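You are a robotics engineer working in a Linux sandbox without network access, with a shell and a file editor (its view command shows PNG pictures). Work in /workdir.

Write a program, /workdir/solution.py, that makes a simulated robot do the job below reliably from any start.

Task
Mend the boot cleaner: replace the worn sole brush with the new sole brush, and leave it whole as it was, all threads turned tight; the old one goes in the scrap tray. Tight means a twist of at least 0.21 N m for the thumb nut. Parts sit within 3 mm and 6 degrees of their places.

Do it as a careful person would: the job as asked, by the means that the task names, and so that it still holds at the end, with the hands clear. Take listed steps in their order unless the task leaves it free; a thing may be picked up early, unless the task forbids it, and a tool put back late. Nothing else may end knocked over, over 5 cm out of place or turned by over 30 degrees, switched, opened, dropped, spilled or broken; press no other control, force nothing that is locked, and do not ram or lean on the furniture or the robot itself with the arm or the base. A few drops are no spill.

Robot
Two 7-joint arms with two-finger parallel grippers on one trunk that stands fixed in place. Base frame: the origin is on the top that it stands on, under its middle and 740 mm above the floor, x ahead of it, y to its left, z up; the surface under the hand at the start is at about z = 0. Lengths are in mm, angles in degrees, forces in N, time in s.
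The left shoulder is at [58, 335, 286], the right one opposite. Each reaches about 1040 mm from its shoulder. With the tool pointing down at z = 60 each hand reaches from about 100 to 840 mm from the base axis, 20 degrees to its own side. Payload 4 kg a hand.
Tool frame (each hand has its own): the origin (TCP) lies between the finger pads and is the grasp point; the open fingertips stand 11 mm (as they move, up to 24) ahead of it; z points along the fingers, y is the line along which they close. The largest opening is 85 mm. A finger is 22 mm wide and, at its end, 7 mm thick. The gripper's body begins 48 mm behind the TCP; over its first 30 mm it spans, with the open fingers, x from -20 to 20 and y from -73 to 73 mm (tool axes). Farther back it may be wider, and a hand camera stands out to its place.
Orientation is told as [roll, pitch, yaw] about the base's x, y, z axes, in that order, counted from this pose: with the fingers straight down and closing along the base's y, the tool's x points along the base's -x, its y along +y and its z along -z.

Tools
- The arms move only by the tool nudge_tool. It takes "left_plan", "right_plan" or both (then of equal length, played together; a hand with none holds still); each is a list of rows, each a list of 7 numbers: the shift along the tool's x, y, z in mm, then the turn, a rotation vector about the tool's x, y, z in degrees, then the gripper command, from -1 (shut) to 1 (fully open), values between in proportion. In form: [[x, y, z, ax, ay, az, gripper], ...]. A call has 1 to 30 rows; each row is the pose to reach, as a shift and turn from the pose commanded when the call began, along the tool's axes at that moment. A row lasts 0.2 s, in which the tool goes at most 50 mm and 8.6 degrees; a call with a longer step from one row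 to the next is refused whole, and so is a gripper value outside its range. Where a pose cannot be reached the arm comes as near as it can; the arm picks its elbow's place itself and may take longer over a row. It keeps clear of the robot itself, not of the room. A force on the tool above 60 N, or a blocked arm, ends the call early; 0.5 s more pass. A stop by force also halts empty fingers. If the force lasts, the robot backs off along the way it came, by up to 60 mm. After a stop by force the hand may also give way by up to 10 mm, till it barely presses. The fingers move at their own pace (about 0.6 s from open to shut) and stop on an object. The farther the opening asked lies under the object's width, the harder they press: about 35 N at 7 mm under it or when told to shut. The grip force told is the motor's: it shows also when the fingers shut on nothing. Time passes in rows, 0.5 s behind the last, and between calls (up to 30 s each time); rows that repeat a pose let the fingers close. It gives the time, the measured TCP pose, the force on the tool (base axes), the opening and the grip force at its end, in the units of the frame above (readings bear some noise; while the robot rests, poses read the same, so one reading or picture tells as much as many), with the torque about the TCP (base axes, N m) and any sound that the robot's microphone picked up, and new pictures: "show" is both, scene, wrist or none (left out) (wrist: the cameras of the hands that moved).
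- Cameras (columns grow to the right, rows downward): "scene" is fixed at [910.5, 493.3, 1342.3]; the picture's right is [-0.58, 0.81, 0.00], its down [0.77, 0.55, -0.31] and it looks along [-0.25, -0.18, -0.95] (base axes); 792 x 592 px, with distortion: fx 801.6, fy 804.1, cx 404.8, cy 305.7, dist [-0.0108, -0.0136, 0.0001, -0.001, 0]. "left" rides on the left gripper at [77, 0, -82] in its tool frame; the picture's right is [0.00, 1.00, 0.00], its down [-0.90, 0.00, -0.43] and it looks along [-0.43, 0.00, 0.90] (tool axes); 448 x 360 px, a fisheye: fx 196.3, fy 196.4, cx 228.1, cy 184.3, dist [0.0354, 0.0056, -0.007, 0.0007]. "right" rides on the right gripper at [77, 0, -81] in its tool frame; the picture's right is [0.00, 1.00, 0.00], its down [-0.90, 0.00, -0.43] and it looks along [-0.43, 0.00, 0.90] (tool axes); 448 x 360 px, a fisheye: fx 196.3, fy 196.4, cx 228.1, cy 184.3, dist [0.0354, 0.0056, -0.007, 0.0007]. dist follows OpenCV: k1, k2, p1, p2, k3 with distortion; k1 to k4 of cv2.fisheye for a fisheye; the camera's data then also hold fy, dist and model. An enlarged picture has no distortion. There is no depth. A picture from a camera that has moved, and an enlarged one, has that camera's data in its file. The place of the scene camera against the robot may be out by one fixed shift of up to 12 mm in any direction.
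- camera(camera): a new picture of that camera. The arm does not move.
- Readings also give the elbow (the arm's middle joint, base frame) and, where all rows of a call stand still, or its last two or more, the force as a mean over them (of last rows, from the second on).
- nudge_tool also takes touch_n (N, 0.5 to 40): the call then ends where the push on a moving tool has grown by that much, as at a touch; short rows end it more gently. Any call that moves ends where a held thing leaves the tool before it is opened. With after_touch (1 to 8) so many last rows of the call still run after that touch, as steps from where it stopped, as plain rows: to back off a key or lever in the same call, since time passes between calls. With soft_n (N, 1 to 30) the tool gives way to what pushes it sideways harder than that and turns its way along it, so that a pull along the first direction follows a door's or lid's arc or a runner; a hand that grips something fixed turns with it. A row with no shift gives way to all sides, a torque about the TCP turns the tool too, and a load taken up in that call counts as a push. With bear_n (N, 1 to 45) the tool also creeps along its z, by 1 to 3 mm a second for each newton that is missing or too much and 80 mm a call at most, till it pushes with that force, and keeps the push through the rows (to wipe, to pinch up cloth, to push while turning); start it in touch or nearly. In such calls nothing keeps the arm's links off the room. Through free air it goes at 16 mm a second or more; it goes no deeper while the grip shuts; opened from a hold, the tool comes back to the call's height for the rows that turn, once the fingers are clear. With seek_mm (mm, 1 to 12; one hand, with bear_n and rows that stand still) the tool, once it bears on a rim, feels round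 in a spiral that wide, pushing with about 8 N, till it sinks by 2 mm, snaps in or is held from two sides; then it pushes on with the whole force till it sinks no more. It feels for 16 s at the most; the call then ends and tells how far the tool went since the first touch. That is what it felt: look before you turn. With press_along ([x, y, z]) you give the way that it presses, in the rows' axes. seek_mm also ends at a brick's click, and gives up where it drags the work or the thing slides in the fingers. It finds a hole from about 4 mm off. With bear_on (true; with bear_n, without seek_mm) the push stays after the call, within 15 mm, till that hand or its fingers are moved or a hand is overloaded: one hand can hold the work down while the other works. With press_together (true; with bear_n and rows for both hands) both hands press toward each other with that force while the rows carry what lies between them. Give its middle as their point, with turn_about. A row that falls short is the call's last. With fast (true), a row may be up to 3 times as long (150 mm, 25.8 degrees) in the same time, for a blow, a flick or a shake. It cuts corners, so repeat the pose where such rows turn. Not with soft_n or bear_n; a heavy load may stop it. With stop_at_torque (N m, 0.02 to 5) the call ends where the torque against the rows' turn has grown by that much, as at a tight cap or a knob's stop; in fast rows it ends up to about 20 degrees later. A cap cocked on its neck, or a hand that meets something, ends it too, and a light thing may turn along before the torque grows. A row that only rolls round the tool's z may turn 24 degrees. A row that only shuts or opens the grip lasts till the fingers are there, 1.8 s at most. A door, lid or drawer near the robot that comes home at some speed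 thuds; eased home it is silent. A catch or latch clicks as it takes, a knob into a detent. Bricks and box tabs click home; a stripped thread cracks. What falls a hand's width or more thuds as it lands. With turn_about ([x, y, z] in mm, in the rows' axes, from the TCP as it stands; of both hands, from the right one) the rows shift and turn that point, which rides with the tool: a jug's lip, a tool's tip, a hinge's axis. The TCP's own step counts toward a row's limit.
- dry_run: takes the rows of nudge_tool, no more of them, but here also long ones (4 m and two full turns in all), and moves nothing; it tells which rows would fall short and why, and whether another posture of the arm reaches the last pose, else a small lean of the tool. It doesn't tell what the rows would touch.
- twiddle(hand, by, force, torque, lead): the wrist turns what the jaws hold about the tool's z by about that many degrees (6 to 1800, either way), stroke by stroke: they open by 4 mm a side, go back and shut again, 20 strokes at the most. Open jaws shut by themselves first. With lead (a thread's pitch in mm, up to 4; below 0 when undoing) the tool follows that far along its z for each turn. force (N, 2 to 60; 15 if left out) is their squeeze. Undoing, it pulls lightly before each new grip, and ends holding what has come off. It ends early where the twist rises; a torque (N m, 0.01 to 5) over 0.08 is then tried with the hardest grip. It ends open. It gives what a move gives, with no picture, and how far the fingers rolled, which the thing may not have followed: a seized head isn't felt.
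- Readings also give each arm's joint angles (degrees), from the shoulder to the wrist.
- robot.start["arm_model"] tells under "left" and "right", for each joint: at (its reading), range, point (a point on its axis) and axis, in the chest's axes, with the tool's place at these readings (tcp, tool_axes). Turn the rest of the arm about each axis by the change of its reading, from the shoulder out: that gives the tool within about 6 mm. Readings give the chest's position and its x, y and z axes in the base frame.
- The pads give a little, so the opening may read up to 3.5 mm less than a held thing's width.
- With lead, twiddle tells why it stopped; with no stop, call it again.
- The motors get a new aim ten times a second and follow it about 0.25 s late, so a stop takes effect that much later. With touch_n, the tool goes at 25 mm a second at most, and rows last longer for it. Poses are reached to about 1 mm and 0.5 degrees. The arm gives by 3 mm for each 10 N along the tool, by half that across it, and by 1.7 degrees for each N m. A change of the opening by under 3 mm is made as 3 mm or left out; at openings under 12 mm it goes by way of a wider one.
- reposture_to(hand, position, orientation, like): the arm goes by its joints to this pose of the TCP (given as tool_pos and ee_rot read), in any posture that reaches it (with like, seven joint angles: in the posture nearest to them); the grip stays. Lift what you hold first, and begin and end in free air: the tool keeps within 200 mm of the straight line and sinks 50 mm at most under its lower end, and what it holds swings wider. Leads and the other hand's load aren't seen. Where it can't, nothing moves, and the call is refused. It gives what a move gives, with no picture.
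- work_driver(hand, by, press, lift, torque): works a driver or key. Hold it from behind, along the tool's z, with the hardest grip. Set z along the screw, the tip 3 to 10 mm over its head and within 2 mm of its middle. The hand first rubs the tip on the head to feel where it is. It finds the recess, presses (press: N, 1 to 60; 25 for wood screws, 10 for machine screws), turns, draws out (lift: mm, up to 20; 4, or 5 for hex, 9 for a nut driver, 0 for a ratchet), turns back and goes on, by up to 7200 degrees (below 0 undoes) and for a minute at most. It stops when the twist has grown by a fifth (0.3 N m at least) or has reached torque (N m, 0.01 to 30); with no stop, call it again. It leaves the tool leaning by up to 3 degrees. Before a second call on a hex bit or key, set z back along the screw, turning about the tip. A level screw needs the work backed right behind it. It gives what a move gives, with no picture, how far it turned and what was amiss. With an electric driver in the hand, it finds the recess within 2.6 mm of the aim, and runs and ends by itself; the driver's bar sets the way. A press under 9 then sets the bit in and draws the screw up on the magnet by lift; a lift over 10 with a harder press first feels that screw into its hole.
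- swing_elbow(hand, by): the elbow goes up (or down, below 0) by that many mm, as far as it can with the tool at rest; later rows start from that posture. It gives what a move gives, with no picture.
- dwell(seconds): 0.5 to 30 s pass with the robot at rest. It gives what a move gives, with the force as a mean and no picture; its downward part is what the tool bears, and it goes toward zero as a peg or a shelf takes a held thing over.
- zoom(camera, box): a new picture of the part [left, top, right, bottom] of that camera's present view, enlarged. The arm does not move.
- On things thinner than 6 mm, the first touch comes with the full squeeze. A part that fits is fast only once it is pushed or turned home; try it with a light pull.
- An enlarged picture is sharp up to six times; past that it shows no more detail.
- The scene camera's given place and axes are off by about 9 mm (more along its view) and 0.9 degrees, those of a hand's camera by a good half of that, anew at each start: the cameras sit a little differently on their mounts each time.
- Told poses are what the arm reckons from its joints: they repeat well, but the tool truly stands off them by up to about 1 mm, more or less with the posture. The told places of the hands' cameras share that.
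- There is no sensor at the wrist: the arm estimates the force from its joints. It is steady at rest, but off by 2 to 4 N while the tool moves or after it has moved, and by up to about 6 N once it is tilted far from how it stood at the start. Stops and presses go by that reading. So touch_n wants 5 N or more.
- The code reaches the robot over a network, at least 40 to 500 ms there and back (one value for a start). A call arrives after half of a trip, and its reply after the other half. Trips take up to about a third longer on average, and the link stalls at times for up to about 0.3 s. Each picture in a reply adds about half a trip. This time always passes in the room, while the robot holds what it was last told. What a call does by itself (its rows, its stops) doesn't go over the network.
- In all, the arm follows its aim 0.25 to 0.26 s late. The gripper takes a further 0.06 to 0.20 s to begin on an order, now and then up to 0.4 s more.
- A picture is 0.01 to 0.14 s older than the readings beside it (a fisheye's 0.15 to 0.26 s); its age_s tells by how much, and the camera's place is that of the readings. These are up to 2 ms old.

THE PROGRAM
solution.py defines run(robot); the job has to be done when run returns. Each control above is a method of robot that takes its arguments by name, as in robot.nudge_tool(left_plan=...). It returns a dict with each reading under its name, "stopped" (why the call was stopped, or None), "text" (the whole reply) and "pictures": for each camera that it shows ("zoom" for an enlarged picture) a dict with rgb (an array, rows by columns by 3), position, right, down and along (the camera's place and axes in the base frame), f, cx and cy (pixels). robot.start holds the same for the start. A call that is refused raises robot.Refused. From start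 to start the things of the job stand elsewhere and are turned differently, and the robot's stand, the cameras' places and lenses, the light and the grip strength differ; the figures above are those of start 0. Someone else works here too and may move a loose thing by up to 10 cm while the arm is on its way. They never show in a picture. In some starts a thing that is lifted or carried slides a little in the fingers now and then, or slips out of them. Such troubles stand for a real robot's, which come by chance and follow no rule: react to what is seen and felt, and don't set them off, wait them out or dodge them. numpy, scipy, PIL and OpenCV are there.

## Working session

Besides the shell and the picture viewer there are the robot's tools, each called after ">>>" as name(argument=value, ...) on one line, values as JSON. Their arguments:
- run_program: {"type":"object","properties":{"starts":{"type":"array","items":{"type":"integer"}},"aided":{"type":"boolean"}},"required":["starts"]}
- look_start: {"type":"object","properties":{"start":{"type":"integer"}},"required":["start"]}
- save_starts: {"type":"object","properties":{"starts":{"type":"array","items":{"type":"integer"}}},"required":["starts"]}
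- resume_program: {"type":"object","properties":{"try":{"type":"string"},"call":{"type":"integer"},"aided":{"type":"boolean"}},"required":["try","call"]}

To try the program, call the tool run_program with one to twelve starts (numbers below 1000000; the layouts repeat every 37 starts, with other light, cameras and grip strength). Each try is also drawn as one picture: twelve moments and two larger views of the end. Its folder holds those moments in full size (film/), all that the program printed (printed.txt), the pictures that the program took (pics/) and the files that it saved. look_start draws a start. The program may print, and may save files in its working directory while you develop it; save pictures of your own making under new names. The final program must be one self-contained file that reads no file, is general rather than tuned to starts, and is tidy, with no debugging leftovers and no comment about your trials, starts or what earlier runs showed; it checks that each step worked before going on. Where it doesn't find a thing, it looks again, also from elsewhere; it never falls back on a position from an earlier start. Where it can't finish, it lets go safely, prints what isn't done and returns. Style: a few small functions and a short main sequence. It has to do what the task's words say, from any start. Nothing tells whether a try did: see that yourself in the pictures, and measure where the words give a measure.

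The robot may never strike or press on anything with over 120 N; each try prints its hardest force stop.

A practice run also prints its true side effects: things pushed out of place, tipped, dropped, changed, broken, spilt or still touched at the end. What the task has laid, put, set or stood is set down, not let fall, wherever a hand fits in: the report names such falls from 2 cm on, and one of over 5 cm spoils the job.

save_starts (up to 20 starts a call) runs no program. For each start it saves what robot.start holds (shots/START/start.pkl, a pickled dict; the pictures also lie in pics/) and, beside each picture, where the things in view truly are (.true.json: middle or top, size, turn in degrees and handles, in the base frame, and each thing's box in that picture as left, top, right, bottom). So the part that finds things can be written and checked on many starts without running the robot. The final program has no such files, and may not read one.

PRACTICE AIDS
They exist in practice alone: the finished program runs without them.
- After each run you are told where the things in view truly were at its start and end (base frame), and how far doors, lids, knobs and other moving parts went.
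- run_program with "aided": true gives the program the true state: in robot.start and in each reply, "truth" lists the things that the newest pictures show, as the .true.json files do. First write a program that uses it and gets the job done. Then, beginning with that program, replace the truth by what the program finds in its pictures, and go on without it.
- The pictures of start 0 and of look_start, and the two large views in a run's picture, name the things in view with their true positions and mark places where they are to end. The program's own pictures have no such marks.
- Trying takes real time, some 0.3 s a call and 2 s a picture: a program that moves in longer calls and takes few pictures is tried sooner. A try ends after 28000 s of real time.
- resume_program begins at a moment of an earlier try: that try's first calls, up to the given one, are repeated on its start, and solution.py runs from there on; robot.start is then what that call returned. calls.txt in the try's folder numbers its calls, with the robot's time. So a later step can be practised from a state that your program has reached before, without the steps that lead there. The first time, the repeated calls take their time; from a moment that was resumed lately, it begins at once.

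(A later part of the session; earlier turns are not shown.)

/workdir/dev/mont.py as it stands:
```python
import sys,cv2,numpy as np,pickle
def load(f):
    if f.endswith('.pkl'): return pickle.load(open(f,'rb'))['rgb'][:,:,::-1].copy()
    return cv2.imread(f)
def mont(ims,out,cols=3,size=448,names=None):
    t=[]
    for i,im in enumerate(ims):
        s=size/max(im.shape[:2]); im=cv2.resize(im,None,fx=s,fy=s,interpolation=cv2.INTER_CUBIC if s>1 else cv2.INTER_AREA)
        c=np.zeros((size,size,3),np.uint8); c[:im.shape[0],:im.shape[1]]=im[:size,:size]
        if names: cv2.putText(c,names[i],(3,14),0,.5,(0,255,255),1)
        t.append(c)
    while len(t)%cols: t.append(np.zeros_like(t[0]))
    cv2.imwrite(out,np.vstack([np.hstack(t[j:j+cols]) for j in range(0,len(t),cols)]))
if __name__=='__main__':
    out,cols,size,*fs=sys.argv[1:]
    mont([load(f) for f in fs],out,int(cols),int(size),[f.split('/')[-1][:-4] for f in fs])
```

>>> run_program(starts=[0,37], aided=true)

```text
start 0: the program ran to its end; ended at 327 s after 146 calls; force stops 0; side effects: none; picture: runs/008_start0/film.png
truly, at the start (base frame, mm): boot cleaner base middle [478.0, 276.0, 62.0], turned 166.0 degrees; keeper frame middle [478.0, 276.0, 42.0], turned 166.0 degrees; new sole brush middle [220.0, 238.0, 20.0], turned 136.0 degrees; side brush middle [564.0, 254.0, 71.0], turned 166.0 degrees; side brush middle [393.0, 297.0, 71.0], turned -14.0 degrees; thumb nut middle [575.0, 251.0, 117.0], turned 166.0 degrees; thumb nut middle [381.0, 300.0, 117.0], turned 166.0 degrees; worn sole brush middle [478.0, 276.0, 34.0], turned 166.0 degrees; scrap top [780.0, 275.0, 4.0], turned 180.0 degrees; leaflet middle [459.0, -228.0, 133.0], turned 165.0 degrees
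truly, at the end (base frame, mm): boot cleaner base middle [478.0, 275.0, 62.0], turned 166.0 degrees; keeper frame middle [621.0, 61.0, 12.0], turned -150.0 degrees; new sole brush middle [220.0, 238.0, 20.0], turned 136.0 degrees; side brush middle [420.0, 46.0, 38.0], turned -157.0 degrees; side brush middle [341.0, 113.0, 38.0], turned 21.0 degrees; thumb nut middle [301.0, -20.0, 8.0], turned -77.0 degrees; thumb nut middle [231.0, 20.0, 8.0], turned -94.0 degrees; worn sole brush middle [771.0, 274.0, 24.0], turned -180.0 degrees; scrap top [780.0, 275.0, 4.0], turned 180.0 degrees
0.4] Tz-0.06 o85.3/0.0 q3,7 65.2,-28.4 
   TRUTH keeper frame [621.0, 61.0, 12.0] -150.0 0
travel t290.2 p[589.9, 111.9, 159.1] r[0.3, 0.2, 120.0] err[-0.   0.1 -0.9  0.3  0.2 -0. ] F[0.5, 1.1, -0.1] Tz-0.09 o85.3/0.0 q3,7 50.1,63.3 
travel t295.9 p[463.4, 217.5, 219.3] r[-0.1, -0.1, -104.1] err[ 0.3 -0.  -0.7 -0.1 -0.1 -0.1] F[1.8, 0.2, -0.9] Tz-0.12 o85.3/0.1 q3,7 92.0,-42.0 
travel t299.7 p[478.0, 275.9, 178.9] r[0.3, -0.1, 166.0] err[-0.   0.1 -1.1  0.3 -0.1  0. ] F[1.0, 0.6, 0.0] Tz-0.04 o72.5/0.1 q3,7 65.7,42.6 
line t301.3 p[477.6, 276.2, 38.8] r[0.2, -0.2, 166.2] err[ 0.4 -0.1 -1.2  0.2 -0.2  0.2] F[1.1, 0.4, -0.3] Tz-0.08 o72.5/0.0 q3,7 52.3,55.1 
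grip t302.6 p[477.3, 276.1, 38.9] r[0.2, -0.1, 166.1] err[ 0.7  0.1 -1.1  0.2 -0.1  0.1] F[1.0, 1.0, 1.4] Tz-0.08 o50.0/35.0 q3,7 52.2,55.3 
line t305.1 p[477.7, 276.7, 164.2] r[0.2, -0.1, 166.1] err[ 0.5 -0.6 -0.8  0.2 -0.1  0.1] F[1.2, 1.4, -1.8] Tz-0.13 o50.0/34.5 q3,7 64.1,43.4 
   TRUTH worn sole brush [479.0, 276.0, 159.0] 166.0 0
travel t307.5 p[729.7, 275.4, 162.7] r[0.3, -0.2, -180.0] err[ 0.3 -0.4 -2.3  0.3 -0.2  0. ] F[0.8, 0.5, -2.2] Tz-0.02 o50.0/34.8 q3,7 55.5,12.0 
line t309.4 p[769.1, 273.5, 38.6] r[0.3, -0.1, 179.9] err[ 0.9  1.5 -1.4  0.3 -0.1 -0.1] F[1.5, 0.7, -2.2] Tz-0.03 o50.0/34.3 q3,7 53.6,8.5 
line t311.1 p[770.3, 274.1, 28.7] r[0.3, 0.0, 180.0] err[-0.3  0.9  2.7  0.3  0.   0. ] F[0.4, 1.2, 1.2] Tz-0.08 o50.0/34.6 q3,7 53.2,8.4 ["stopped in row 1 (left hand): the force on the tool changed by as much as was asked; the commanded pose now lies on the row's line, as far along as th"]
grip t312.4 p[770.2, 274.2, 28.6] r[0.2, 0.0, 180.0] err[ 0.1 -0.1 -0.1 -0.1  0.   0. ] F[0.1, -0.3, 0.5] Tz-0.07 o66.4/0.1 q3,7 53.2,8.5 
line t314.1 p[769.5, 275.6, 160.4] r[-0.2, 0.2, 179.9] err[ 0.5 -0.6  0.4 -0.2  0.2 -0.1] F[0.8, 0.0, -0.5] Tz-0.01 o66.4/0.1 q3,7 51.3,-1.3 
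   TRUTH worn sole brush [771.0, 274.0, 24.0] -180.0 0
travel t317.9 p[460.1, 208.5, 200.1] r[0.0, 0.2, -103.9] err[-0.2 -1.   0.1 -0.   0.2  0.1] F[1.1, 1.2, -0.8] Tz0.01 o66.4/0.1 q3,7 83.3,-47.9 
travel t320.1 p[482.2, 296.4, 149.6] r[-0.1, 0.0, -104.0] err[-0.8 -0.9 -0.4 -0.1 -0.   0. ] F[0.2, 0.7, -0.6] Tz0.13 o66.4/0.1 q3,7 76.8,-33.2 
travel t322.2 p[361.6, 225.7, 150.3] r[0.1, 0.2, -104.0] err[-0.  -0.8  0.3  0.1  0.2 -0. ] F[1.3, -0.3, -1.0] Tz-0.01 o66.4/0.1 q3,7 88.3,-40.6 
travel t326.3 p[206.1, 261.9, 220.3] r[-0.2, 0.0, 135.7] err[ 0.7  0.4  0.3 -0.2  0.  -0.3] F[1.0, 0.4, -0.7] Tz-0.04 o66.4/0.2 q3,7 148.0,53.0

start 37: the program ran to its end; ended at 342 s after 146 calls; force stops 0; side effects: none; picture: runs/008_start37/film.png
truly, at the start (base frame, mm): boot cleaner base middle [478.0, 276.0, 62.0], turned 166.0 degrees; keeper frame middle [478.0, 276.0, 42.0], turned 166.0 degrees; new sole brush middle [220.0, 238.0, 20.0], turned 137.0 degrees; side brush middle [564.0, 254.0, 71.0], turned 166.0 degrees; side brush middle [393.0, 297.0, 71.0], turned -14.0 degrees; thumb nut middle [575.0, 251.0, 117.0], turned 166.0 degrees; thumb nut middle [381.0, 300.0, 117.0], turned 166.0 degrees; worn sole brush middle [478.0, 276.0, 34.0], turned 166.0 degrees; scrap top [780.0, 275.0, 4.0], turned 180.0 degrees; leaflet middle [459.0, -227.0, 133.0], turned 165.0 degrees
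truly, at the end (base frame, mm): boot cleaner base middle [475.0, 276.0, 62.0], turned 166.0 degrees; keeper frame middle [618.0, 60.0, 12.0], turned -149.0 degrees; new sole brush middle [220.0, 238.0, 20.0], turned 137.0 degrees; side brush middle [418.0, 44.0, 38.0], turned -157.0 degrees; side brush middle [342.0, 114.0, 38.0], turned 21.0 degrees; thumb nut middle [298.0, -21.0, 8.0], turned -73.0 degrees; thumb nut middle [324.0, 107.0, 83.0], turned 39.0 degrees; worn sole brush middle [768.0, 273.0, 24.0], turned 180.0 degrees; scrap top [780.0, 275.0, 4.0], turned 180.0 degrees
9] Tz-0.04 o85.1/0.0 q3,7 66.1,-28.2 
   TRUTH keeper frame [618.0, 60.0, 12.0] -149.0 0
travel t301.0 p[590.2, 111.7, 159.0] r[0.1, 0.2, 119.6] err[-0.3 -0.  -1.   0.1  0.2 -0.4] F[2.1, 0.8, -0.1] Tz-0.14 o85.1/0.0 q3,7 49.8,63.3 
travel t306.1 p[464.3, 217.2, 218.2] r[0.3, -0.2, -104.0] err[ 0.4  0.9 -1.8  0.3 -0.2  0. ] F[-0.1, 0.0, 0.6] Tz-0.05 o85.1/0.1 q3,7 92.1,-41.9 
travel t309.8 p[479.6, 275.3, 178.4] r[0.1, 0.2, 165.5] err[-1.7  0.3 -1.6  0.1  0.2 -0.5] F[-0.5, -1.4, 1.6] Tz-0.17 o72.3/0.1 q3,7 65.4,42.7 
line t312.1 p[479.9, 274.9, 38.8] r[0.0, 0.2, 165.6] err[-2.1  0.6 -1.2  0.   0.2 -0.4] F[-1.2, -1.3, -1.2] Tz-0.16 o72.3/0.1 q3,7 52.2,55.5 
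grip t313.5 p[479.9, 275.1, 38.7] r[0.1, 0.2, 165.7] err[-2.1  0.4 -1.3  0.1  0.2 -0.3] F[-1.1, -1.7, -1.2] Tz-0.14 o49.9/34.2 q3,7 52.2,55.5 
line t316.5 p[478.6, 275.4, 163.4] r[0.0, 0.1, 165.7] err[-0.7  0.4 -1.6  0.   0.1 -0.3] F[-0.3, -0.3, -0.2] Tz-0.11 o49.9/33.6 q3,7 64.5,43.9 
   TRUTH worn sole brush [474.0, 276.0, 158.0] 166.0 0
travel t319.8 p[730.8, 273.6, 164.5] r[0.0, 0.2, 179.9] err[-0.8  1.4 -0.5  0.   0.2 -0.1] F[0.5, -1.4, -0.9] Tz-0.14 o49.9/33.8 q3,7 56.2,12.1 
line t322.4 p[771.5, 274.2, 39.9] r[0.0, 0.2, 179.9] err[-1.5  0.8 -0.1  0.   0.2 -0.1] F[-0.3, -0.2, -0.7] Tz-0.08 o49.9/34.0 q3,7 54.0,8.1 
line t324.1 p[771.9, 273.7, 29.0] r[0.0, 0.2, 179.9] err[-1.9  1.3  3.   0.   0.2 -0.1] F[-0.9, 0.9, 0.8] Tz-0.03 o49.9/34.1 q3,7 53.5,8.2 ["stopped in row 1 (left hand): the force on the tool changed by as much as was asked; the commanded pose now lies on the row's line, as far along as th"]
grip t325.6 p[771.9, 273.7, 29.0] r[0.0, 0.2, 179.9] err[-0.  0.  0. -0. -0.  0.] F[-0.5, 0.4, 2.3] Tz-0.03 o66.6/0.0 q3,7 53.5,8.2 
line t327.3 p[769.5, 274.4, 159.6] r[-0.1, 0.0, 179.9] err[ 0.5  0.6 -0.4 -0.1  0.  -0.1] F[-0.8, 0.5, 0.3] Tz-0.12 o66.6/0.0 q3,7 51.1,-3.3 
   TRUTH worn sole brush [768.0, 273.0, 24.0] 180.0 0
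travel t331.3 p[460.9, 209.0, 200.4] r[-0.1, 0.0, -104.0] err[-0.9 -0.4  0.4 -0.1 -0.   0. ] F[1.1, -0.7, 1.2] Tz-0.1 o66.6/0.1 q3,7 84.1,-47.1 
travel t334.3 p[482.4, 295.4, 150.2] r[0.0, -0.1, -104.2] err[ 0.1 -0.4  0.2 -0.  -0.1 -0.2] F[-0.2, 0.5, 1.4] Tz-0.14 o66.6/0.0 q3,7 77.6,-32.7 
travel t337.1 p[362.2, 226.3, 150.0] r[0.0, -0.1, -104.2] err[-0.8 -0.3  0.  -0.  -0.1 -0.2] F[0.3, -0.2, -0.1] Tz-0.02 o66.6/0.0 q3,7 88.8,-39.3 
travel t341.6 p[206.8, 262.8, 220.1] r[0.0, 0.2, 135.7] err[ 0.8 -0.8  0.1  0.   0.2 -0.3] F[-0.3, -0.2, -0.1] Tz-0.28 o66.6/0.1 q3,7 147.9,54.4
```

```bash
cd /workdir; ls -d --full-time -l runs/*; d=$(ls -d runs/*start0 | tail -1); ls -l --full-time $d/solution.py; cut -c1-210 $d/printed.txt | head -75
```

```text
drwxr-xr-x 4 agent agent 4096 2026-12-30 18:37:55.098483590 +0000 runs/002_start0
drwxr-xr-x 4 agent agent 4096 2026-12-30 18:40:37.630489530 +0000 runs/003_start0
drwxr-xr-x 4 agent agent 4096 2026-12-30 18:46:11.914501748 +0000 runs/004_start0
drwxr-xr-x 4 agent agent 4096 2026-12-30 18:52:22.994515311 +0000 runs/005_start0
drwxr-xr-x 4 agent agent 4096 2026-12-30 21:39:13.858881200 +0000 runs/007_start0
drwxr-xr-x 4 agent agent 4096 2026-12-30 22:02:33.846932368 +0000 runs/008_start0
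drwxr-xr-x 4 agent agent 4096 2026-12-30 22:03:12.362933776 +0000 runs/008_start37
-rw-r--r-- 1 agent agent 8625 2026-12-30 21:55:07.343724151 +0000 runs/008_start0/solution.py
travel t3.2 p[458.8, -329.8, 430.1] r[0.1, 0.4, -90.1] err[-0.2 -1.2  0.1  0.1  0.4 -0.1] F[-0.3, 0.5, -1.8] Tz-0.16 o85.3/0.0 q3,7 15.1,93.4 
travel t6.4 p[419.5, -329.6, 480.1] r[0.0, 0.3, 179.8] err[ 0.5 -0.4  0.1  0.   0.3 -0.2] F[1.9, -1.2, -1.7] Tz-0.14 o85.3/0.0 q3,7 27.2,4.0 
travel t8.4 p[389.5, -329.8, 660.6] r[0.3, 40.0, -179.9] err[-0.  -0.2  0.8  0.2  0.   0.1] F[-0.7, -1.1, 0.4] Tz0.15 o85.3/0.1 q3,7 12.9,-10.1 
[29.1, -16.0, 12.9, 64.4, 13.5, 92.0, -10.1]
travel t13.6 p[497.3, 278.1, 382.8] r[-0.3, 0.2, -158.0] err[ 0.7 -0.1  0.4 -0.3  0.2 -0.2] F[2.1, 0.6, 0.7] Tz-0.12 o85.3/0.0 q3,7 -13.4,-32.5 
travel t15.3 p[477.7, 200.2, 399.5] r[-0.1, -0.2, 162.7] err[ 0.3 -0.1 -0.5 -0.1 -0.2 -0. ] F[2.1, 0.4, -0.1] Tz-0.07 o85.3/0.0 q3,7 -25.1,-6.8 
travel t19.0 p[478.4, 275.6, 259.2] r[0.0, 0.0, -103.8] err[ 0.3  0.5 -0.8  0.   0.   0.2] F[1.5, 0.8, 0.8] Tz-0.11 o85.3/0.0 q3,7 -4.7,-85.1 
travel t24.5 p[478.1, 275.6, 259.3] r[-0.2, -0.1, 99.1] err[-0.4 -0.  -0.7 -0.2 -0.1 -0.4] F[1.5, 1.3, 1.1] Tz-0.01 o85.3/0.1 q3,7 -36.9,60.0 
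travel t25.8 p[477.7, 276.3, 260.0] r[-0.1, 0.1, 75.6] err[ 0.2  0.4  0.  -0.1  0.1 -0.4] F[1.6, 0.8, 0.9] Tz-0.04 o85.3/0.0 q3,7 -44.3,80.5 
travel t29.8 p[477.3, 276.0, 190.0] r[-0.1, -0.2, 165.9] err[ 0.7  0.2  0.  -0.1 -0.2 -0.1] F[1.6, 0.7, -0.6] Tz0.09 o85.3/0.2 q3,7 -19.7,-2.3 
travel t33.9 p[380.3, 300.4, 180.0] r[-0.2, -0.1, 66.7] err[-0.1  0.7  0.  -0.2 -0.1  0. ] F[1.4, 0.6, -0.5] Tz-0.13 o42.0/0.1 q3,7 -47.3,89.6 
line t34.9 p[380.3, 299.9, 135.2] r[0.0, 0.0, 66.8] err[-0.5  0.5  0.2  0.   0.   0.1] F[1.1, 0.7, 0.4] Tz-0.01 o41.6/0.0 q3,7 -42.9,83.2 
stroke t41.9 p[381.0, 300.8, 135.6] r[0.1, -0.2, 66.6] err[ 0.6  0.2 -0.2  0.1 -0.2 -0.1] F[1.5, 0.7, -0.2] Tz0.1 o41.6/0.1 q3,7 -60.3,69.9 
stroke t48.8 p[380.8, 300.6, 137.1] r[-0.1, -0.2, 66.3] err[ 0.3  0.3  0.6 -0.1 -0.2 -0.4] F[1.5, 0.1, 0.6] Tz-0.01 o42.0/0.0 q3,7 -60.7,70.3 
stroke t56.2 p[381.2, 301.0, 138.1] r[-0.1, -0.1, 66.6] err[ 0.8  0.1  0.8 -0.1 -0.1 -0.1] F[0.9, 0.6, 0.2] Tz0.06 o42.4/0.0 q3,7 -60.7,70.5 
stroke t62.9 p[381.3, 300.9, 138.3] r[0.0, -0.1, 66.2] err[ 0.8 -0.   0.3 -0.  -0.1 -0.5] F[1.2, 1.2, 0.3] Tz0.1 o42.0/0.1 q3,7 -60.5,71.0 
stroke t70.0 p[381.1, 300.5, 139.7] r[0.0, -0.2, 66.5] err[ 0.3  0.   0.9 -0.  -0.2 -0.2] F[1.2, -0.4, -0.7] Tz-0.04 o41.6/0.0 q3,7 -60.5,70.9 
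stroke t77.1 p[380.7, 300.7, 140.1] r[0.0, -0.1, 66.4] err[ 0.4  0.4  0.6 -0.  -0.1 -0.3] F[2.2, 0.5, -0.1] Tz-0.03 o41.6/0.1 q3,7 -60.4,71.4 
stroke t83.8 p[381.0, 300.4, 140.9] r[0.0, 0.1, 66.7] err[ 0.2  0.1  0.7 -0.   0.1  0. ] F[1.1, 0.5, 0.0] Tz-0.13 o42.4/0.1 q3,7 -60.4,71.6 
stroke t90.8 p[381.4, 300.5, 141.7] r[-0.1, 0.0, 66.4] err[ 0.5 -0.3  0.7 -0.1  0.  -0.3] F[1.4, 0.1, -0.7] Tz0.01 o42.4/0.1 q3,7 -60.7,71.7 
stroke t97.8 p[381.8, 300.6, 142.1] r[-0.2, -0.1, 66.6] err[ 0.7 -0.6  0.3 -0.2 -0.1 -0.1] F[0.8, 0.1, -1.2] Tz0.03 o42.8/0.0 q3,7 -60.4,71.7 
stroke t104.7 p[381.4, 300.6, 143.5] r[0.0, -0.1, 66.3] err[ 0.5 -0.2  1.  -0.  -0.1 -0.4] F[0.4, 2.0, 0.3] Tz-0.02 o41.6/0.0 q3,7 -60.4,72.4 
stroke t108.6 p[381.2, 298.1, 144.9] r[0.3, -0.2, -77.0] err[ 2.1 -0.2  1.7  0.3 -0.2  0.3] F[-0.3, -1.5, 0.2] Tz-0.03 o30.0/32.5 q3,7 93.5,-47.1 
line t109.9 p[380.8, 300.0, 155.9] r[0.2, 0.0, -77.2] err[ 0.2 -0.2  0.7  0.2  0.   0.1] F[1.5, 1.4, -1.2] Tz-0.1 o30.0/32.2 q3,7 95.0,-48.1 
line t110.9 p[380.7, 299.9, 175.8] r[0.1, 0.0, -77.3] err[ 0.2 -0.3  0.6  0.1  0.   0. ] F[0.6, 0.0, -2.0] Tz-0.1 o30.0/32.3 q3,7 97.6,-50.1 
   TRUTH boot cleaner base [478.0, 275.0, 62.0] 166.0 0
   TRUTH thumb nut [575.0, 251.0, 117.0] 166.0 0
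   TRUTH thumb nut [381.0, 301.0, 157.0] 10.0 0
travel t115.3 p[229.3, 20.4, 171.4] r[0.2, 0.0, 178.7] err[ 0.7 -0.4  1.4  0.2 -0.  -0. ] F[0.5, -0.3, -1.2] Tz-0.16 o30.0/32.1 q3,7 81.3,-14.4 
line t117.0 p[229.9, 20.3, 33.2] r[0.1, 0.0, 178.8] err[ 0.1 -0.3  0.2  0.1  0.   0.1] F[0.0, 0.1, 0.0] Tz-0.08 o30.0/32.0 q3,7 61.4,3.4 
line t118.4 p[229.4, 20.0, 26.7] r[0.1, 0.1, 178.7] err[ 0.6  0.   3.7  0.1  0.1 -0. ] F[1.4, 0.0, 1.0] Tz0.02 o30.0/32.3 q3,7 60.3,4.2 ["stopped in row 1 (left hand): the force on the tool changed by as much a
grip t119.7 p[229.4, 20.0, 26.6] r[0.1, 0.1, 178.8] err[ 0.  -0.  -0.1 -0.   0.   0.1] F[1.3, 0.0, 0.5] Tz0.02 o44.1/0.0 q3,7 60.3,4.2 
line t120.9 p[230.6, 20.1, 80.5] r[0.0, -0.1, 178.9] err[-0.6 -0.1  0.5  0.  -0.1  0.2] F[1.6, 0.6, 0.1] Tz-0.16 o44.1/0.0 q3,7 68.1,-3.8 
line t122.0 p[180.1, 21.3, 80.1] r[-0.1, -0.1, 178.8] err[-0.1 -0.2  0.1 -0.1 -0.1  0.1] F[1.4, 0.5, 0.6] Tz0.01 o44.1/0.1 q3,7 69.6,-9.0 
   TRUTH thumb nut [575.0, 251.0, 117.0] 166.0 0
   TRUTH thumb nut [231.0, 20.0, 8.0] -94.0 0
line t123.8 p[230.6, 20.8, 180.5] r[0.0, -0.2, 178.8] err[-0.6 -0.8  0.5  0.  -0.2  0.1] F[1.9, 1.0, 0.1] Tz-0.08 o44.1/0.0 q3,7 81.5,-16.0 
travel t127.5 p[575.5, 251.5, 179.2] r[0.4, 0.2, 63.3] err[-0.1 -0.6 -0.8  0.4  0.2 -0.1] F[1.6, 0.3, -0.5] Tz-0.12 o40.7/0.0 q3,7 36.9,127.2 
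line t128.5 p[575.5, 252.3, 134.2] r[0.4, 0.0, 63.5] err[ 0.7 -0.2 -0.8  0.4  0.   0.1] F[0.6, 0.6, -0.1] Tz-0.11 o40.7/0.1 q3,7 36.4,129.3 
stroke t136.7 p[575.0, 252.5, 135.2] r[0.1, -0.1, 63.2] err[ 0.6  0.3 -0.6  0.1 -0.1 -0.2] F[0.7, 1.0, 0.6] Tz-0.06 o42.0/0.1 q3,7 -68.0,68.6 
stroke t143.9 p[575.6, 252.5, 136.3] r[0.0, 0.0, 63.5] err[ 0.9 -0.2 -0.2 -0.  -0.   0.1] F[1.8, 0.1, 0.1] Tz0.01 o42.4/0.1 q3,7 -67.9,68.4 
stroke t152.0 p[575.6, 250.8, 136.8] r[0.0, -0.3, 63.5] err[-0.6 -1.  -0.4  0.  -0.3  0.1] F[1.0, 1.0, -0.7] Tz-0.03 o42.4/0.0 q3,7 -67.8,68.2 
stroke t159.8 p[574.9, 251.0, 138.2] r[0.1, 0.0, 63.5] err[-0.8 -0.2  0.2  0.1  0.   0.1] F[1.6, 1.0, -0.8] Tz-0.06 o41.6/0.0 q3,7 -68.0,68.4 
stroke t167.2 p[575.3, 251.9, 138.8] r[0.2, 0.1, 63.2] err[ 0.2 -0.2  0.1  0.2  0.1 -0.2] F[1.7, 1.2, -0.5] Tz-0.08 o42.0/0.1 q3,7 -68.2,69.0 
stroke t174.4 p[574.6, 252.1, 139.7] r[0.1, 0.1, 63.3] err[ 0.1  0.5  0.2  0.1  0.1 -0.1] F[0.8, 0.0, 0.1] Tz0.01 o42.4/0.0 q3,7 -68.3,68.8 
stroke t181.8 p[574.9, 251.9, 141.0] r[0.1, -0.2, 63.4] err[ 0.   0.2  0.8  0.1 -0.2  0. ] F[1.4, 0.6, 0.1] Tz0.07 o42.0/0.0 q3,7 -68.5,68.5 
stroke t188.9 p[575.3, 251.9, 141.4] r[-0.1, -0.1, 63.4] err[ 0.2 -0.2  0.4 -0.1 -0.1  0. ] F[1.2, 0.7, 0.1] Tz0.01 o41.6/0.1 q3,7 -68.6,68.5 
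stroke t196.2 p[575.1, 252.1, 142.4] r[-0.1, -0.2, 63.4] err[ 0.3  0.1  0.7 -0.1 -0.2  0. ] F[1.1, -0.1, 0.2] Tz-0.03 o42.0/0.0 q3,7 -68.8,68.4 
stroke t203.3 p[575.4, 252.2, 142.9] r[-0.1, -0.2, 63.0] err[ 0.5 -0.2  0.4 -0.1 -0.2 -0.4] F[1.1, 0.6, -1.1] Tz-0.04 o42.0/0.2 q3,7 -68.7,68.9 
stroke t208.0 p[575.0, 250.5, 143.6] r[0.2, -0.1, -80.9] err[ 1.3 -0.2  0.3  0.2 -0.1 -0.3] F[1.8, -3.4, -0.2] Tz-0.04 o29.6/30.6 q3,7 82.9,-62.3 
line t210.0 p[576.0, 251.8, 155.9] r[0.2, 0.1, -80.8] err[ 0.2  1.   0.7  0.2  0.1 -0.2] F[2.1, 0.5, -0.6] Tz-0.12 o29.6/30.6 q3,7 83.3,-63.1 
line t211.0 p[575.4, 251.7, 175.6] r[0.2, 0.2, -80.8] err[ 0.2  0.3  0.3  0.2  0.2 -0.2] F[0.7, 0.9, -1.7] Tz-0.04 o29.6/30.0 q3,7 84.0,-64.2 
   TRUTH boot cleaner base [478.0, 275.0, 62.0] 166.0 0
   TRUTH thumb nut [575.0, 253.0, 157.0] 18.0 0
   TRUTH thumb nut [231.0, 20.0, 8.0] -94.0 0
travel t215.0 p[300.3, -19.8, 170.5] r[-0.1, -0.3, -175.5] err[-0.3 -0.2  0.5 -0.1 -0.3  0.1] F[0.4, 1.7, -1.3] Tz0.02 o29.6/30.3 q3,7 78.2,-14.4 
line t216.7 p[301.2, -19.7, 33.2] r[-0.1, -0.1, -175.5] err[-1.2 -0.2  0.2 -0.1 -0.1  0.1] F[1.4, 0.3, -0.9] Tz0.05 o29.6/30.3 q3,7 65.0,-3.4 
line t218.1 p[300.1, -19.4, 26.6] r[-0.1, -0.1, -175.5] err[-0.1 -0.6  3.6 -0.1 -0.1  0.1] F[1.2, 0.8, 1.6] Tz0.12 o29.6/30.4 q3,7 64.1,-2.9 ["stopped in row 1 (left hand): the force on the tool changed by as m
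grip t219.3 p[300.2, -19.5, 26.6] r[-0.1, -0.1, -175.5] err[-0.1  0.1  0.  -0.   0.  -0. ] F[1.2, 0.5, 1.3] Tz0.12 o43.7/0.0 q3,7 64.1,-2.9 
line t220.6 p[300.1, -20.3, 80.2] r[-0.1, -0.1, -175.5] err[-0.1  0.3  0.2 -0.1 -0.1  0.1] F[0.5, 0.7, -0.7] Tz-0.11 o43.7/0.0 q3,7 69.4,-7.7 
line t221.8 p[250.7, -23.6, 80.1] r[-0.1, 0.0, -175.5] err[-0.6 -0.2  0.1 -0.1 -0.   0.1] F[1.7, 0.9, -0.2] Tz0.09 o43.7/0.0 q3,7 70.8,-11.4 
   TRUTH thumb nut [301.0, -20.0, 8.0] -77.0 0
   TRUTH thumb nut [231.0, 20.0, 8.0] -94.0 0
line t223.6 p[300.2, -20.4, 180.2] r[0.0, -0.2, -175.5] err[-0.2  0.4  0.2  0.  -0.2  0.1] F[1.5, 1.4, -0.5] Tz0.04 o43.7/0.3 q3,7 78.4,-15.7 
travel t226.2 p[381.6, 299.5, 180.6] r[0.1, 0.1, 165.8] err[-0.8  0.5  0.6  0.1  0.1 -0.2] F[1.3, -0.4, -0.6] Tz0.03 o70.8/0.0 q3,7 76.3,44.1 
line t227.7 p[381.1, 300.0, 99.8] r[0.0, -0.2, 165.9] err[-0.2  0.2 -0.2 -0.  -0.2 -0.1] F[1.2, 1.3, -0.1] Tz0.03 o70.8/0.0 q3,7 63.1,56.5 
grip t229.1 p[381.1, 299.7, 100.2] r[0.0, 0.0, 165.9] err[-0.2  0.4  0.2  0.   0.  -0.1] F[1.6, 1.2, -0.7] Tz0.01 o50.0/34.4 q3,7 63.1,56.6 
line t231.5 p[380.7, 299.4, 205.1] r[0.0, -0.1, 165.9] err[ 0.1  0.8  0.1 -0.  -0.1 -0.1] F[1.0, 0.9, -2.2] Tz0.08 o50.0/34.7 q3,7 79.9,40.1 
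   TRUTH side brush [564.0, 254.0, 72.0] 166.0 0
   TRUTH side brush [392.0, 297.0, 176.0] -14.0 0
travel t234.2 p[330.0, 109.1, 204.6] r[-0.1, -0.1, -159.2] err[ 0.3  0.8 -0.4 -0.1 -0.1 -0. ] F[0.9, 0.2, -1.4] Tz0.03 o50.0/34.8 q3,7 92.4,-11.5 
line t235.6 p[330.2, 110.3, 71.6] r[-0.1, -0.2, -159.2] err[-0.3 -0.2 -0.4 -0.1 -0.2 -0. ] F[1.5, 0.3, -0.8] Tz0.0 o50.0/34.7 q3,7 74.2,2.8 
line t237.0 p[330.1, 109.1, 66.1] r[0.0, -0.2, -159.2] err[ 0.2  0.9  4.1 -0.  -0.2 -0. ] F[1.0, 0.3, 0.2] Tz-0.01 o50.0/35.4 q3,7 73.3,3.2 ["stopped in row 1 (left hand): the force on the tool changed by as mu
grip t238.2 p[330.2, 109.1, 66.1] r[0.0, -0.2, -159.2] err[-0.1  0.   0.  -0.  -0.   0. ] F[1.2, 0.1, 0.0] Tz-0.02 o70.3/0.0 q3,7 73.3,3.2 
line t239.4 p[330.2, 109.9, 150.2] r[0.1, -0.1, -159.3] err[-0.2  0.2  0.2  0.1 -0.1 -0.1] F[1.8, -0.1, -0.7] Tz-0.09 o70.3/0.0 q3,7 85.2,-6.3 
```

```bash
cd /workdir; sed -n 21,40p runs/008_start37/printed.txt | cut -c1-260; cd runs/008_start0; ls *.pkl | tr '\n' ' '; python3 ../../dev/mont.py /tmp/m.png 4 448 l08* l09* l10* l14* l15* l16* l18* l19* l20* l22* l26* l27* l28*  l29* l30* l31*; python3 ../../dev/mont.py /tmp/m2.png 4 448 l3[2-9]* l4* r01* l01*
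```

```text
stroke t99.7 p[380.8, 300.4, 142.6] r[-0.1, -0.1, 66.6] err[ 0.1  0.2  0.8 -0.1 -0.1 -0.1] F[0.2, 0.4, 0.5] Tz-0.12 o42.2/0.0 q3,7 -53.5,77.5 
stroke t107.0 p[380.7, 300.8, 143.2] r[-0.1, 0.1, 66.4] err[ 0.5  0.5  0.7 -0.1  0.1 -0.3] F[0.5, -0.2, -0.3] Tz-0.04 o41.9/0.1 q3,7 -53.5,78.3 
stroke t111.0 p[381.1, 297.8, 144.7] r[-0.1, -0.1, -77.3] err[ 2.4 -0.4  1.4 -0.1 -0.1  0. ] F[-2.3, -3.1, 1.0] Tz-0.04 o30.1/30.4 q3,7 98.2,-42.6 
line t112.3 p[380.2, 300.0, 156.7] r[0.1, -0.1, -77.2] err[ 0.  -0.8  1.4  0.1 -0.1  0.1] F[-0.4, 0.1, 0.9] Tz-0.2 o28.8/7.4 q3,7 99.8,-43.4 
line t113.0 p[380.6, 300.7, 160.7] r[0.0, -0.1, -77.2] err[ -0.6  -0.2 -14.6   0.   -0.1   0.1] F[-0.1, -1.2, -0.2] Tz-0.15 o19.8/0.1 q3,7 100.2,-43.8 ['stopped in row 1 (left hand): the held thing left the tool; the commanded pose is now the measured one']
   TRUTH boot cleaner base [478.0, 275.0, 62.0] 166.0 0
   TRUTH thumb nut [575.0, 251.0, 117.0] 166.0 0
   TRUTH thumb nut [382.0, 300.0, 126.0] -1.0 20
travel t117.6 p[229.8, 20.0, 170.3] r[-0.1, 0.3, 178.7] err[ 0.2  0.   0.3 -0.1  0.3 -0. ] F[0.2, 0.3, -0.5] Tz-0.08 o19.8/0.0 q3,7 89.2,-7.4 
line t119.4 p[229.9, 20.9, 33.2] r[-0.1, 0.0, 178.8] err[ 0.1 -0.9  0.2 -0.1 -0.   0.1] F[0.5, 0.2, 0.3] Tz0.1 o19.8/0.0 q3,7 63.7,4.4 
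line t121.0 p[230.6, 20.5, 24.4] r[0.0, 0.0, 178.8] err[-0.6 -0.5  1.4 -0.   0.   0.1] F[1.4, 0.5, 0.8] Tz0.05 o19.8/0.0 q3,7 62.2,5.7 ["stopped in row 1 (left hand): the force on the tool changed by as much as was asked; the commanded pose now lies on the row
grip t122.5 p[230.6, 20.5, 24.3] r[-0.1, 0.0, 178.8] err[ 0.   0.  -0.1 -0.1 -0.   0. ] F[1.6, 0.2, 0.2] Tz0.04 o44.2/0.1 q3,7 62.2,5.6 
line t123.7 p[229.7, 19.7, 79.7] r[0.0, 0.1, 178.8] err[ 0.3  0.3 -0.3 -0.   0.1  0.1] F[0.7, 0.3, -0.6] Tz-0.12 o44.2/0.0 q3,7 70.1,-2.4 
line t125.0 p[179.5, 20.9, 80.4] r[-0.1, 0.0, 178.8] err[ 0.5  0.2  0.4 -0.1 -0.   0.1] F[2.0, -0.9, -0.2] Tz-0.04 o44.2/0.1 q3,7 68.5,-10.0 
   TRUTH thumb nut [575.0, 251.0, 117.0] 166.0 0
   TRUTH thumb nut [382.0, 300.0, 126.0] -1.0 20
line t126.8 p[228.8, 19.7, 179.9] r[0.0, 0.0, 178.8] err[ 1.2  0.3 -0.1  0.   0.   0.1] F[-1.0, -0.2, -0.4] Tz-0.09 o44.2/0.0 q3,7 80.7,-17.1 
travel t130.7 p[574.7, 250.4, 179.5] r[0.1, 0.0, 63.0] err[-1.4 -0.3 -0.5  0.1 -0.  -0.4] F[0.0, 0.0, 1.0] Tz0.02 o40.6/0.0 q3,7 36.0,126.9 
line t131.8 p[574.9, 251.5, 135.3] r[0.2, -0.2, 63.2] err[-0.3 -0.   0.3  0.2 -0.2 -0.2] F[-1.9, 0.2, 0.0] Tz-0.2 o40.6/0.0 q3,7 35.8,129.0 
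stroke t140.0 p[575.7, 251.5, 136.0] r[-0.2, -0.1, 63.3] err[ 0.  -0.7  0.2 -0.2 -0.1 -0.1] F[0.1, -0.4, -0.4] Tz-0.06 o41.9/0.0 q3,7 -68.2,68.4 
l01_survey.pkl l02_cal.pkl l03_calnut.pkl l04_cal.pkl l05_calnut.pkl l06_cal.pkl l07_calnut.pkl l08_nuthand.pkl l09_post.pkl l10_nuttable.pkl l11_nuthand.pkl l12_post.pkl l13_nuttable.pkl l14_sidepost.pkl l15_sidegrip.pkl l16_sidehand.pkl l17_sidehand.pkl l18_sidetable.pkl l19_sidetable.pkl l20_sidepost.pkl l21_sidegrip.pkl l22_sidehand.pkl l23_sidehand.pkl l24_sidetable.pkl l25_sidetable.pkl l26_frameon.pkl l27_frameon.pkl l28_frameon.pkl l29_framegrip.pkl l30_framehand.pkl l31_framehand.pkl l32_framehand.pkl l33_frametable.pkl l34_frametable.pkl l35_frametable.pkl l36_wornon.pkl l37_worngrip.pkl l38_wornhand.pkl l39_tray.pkl l40_tray.pkl l41_bare.pkl l42_bare.pkl l43_bare.pkl l44_bare.pkl l45_new.pkl r01_park.pkl 
```

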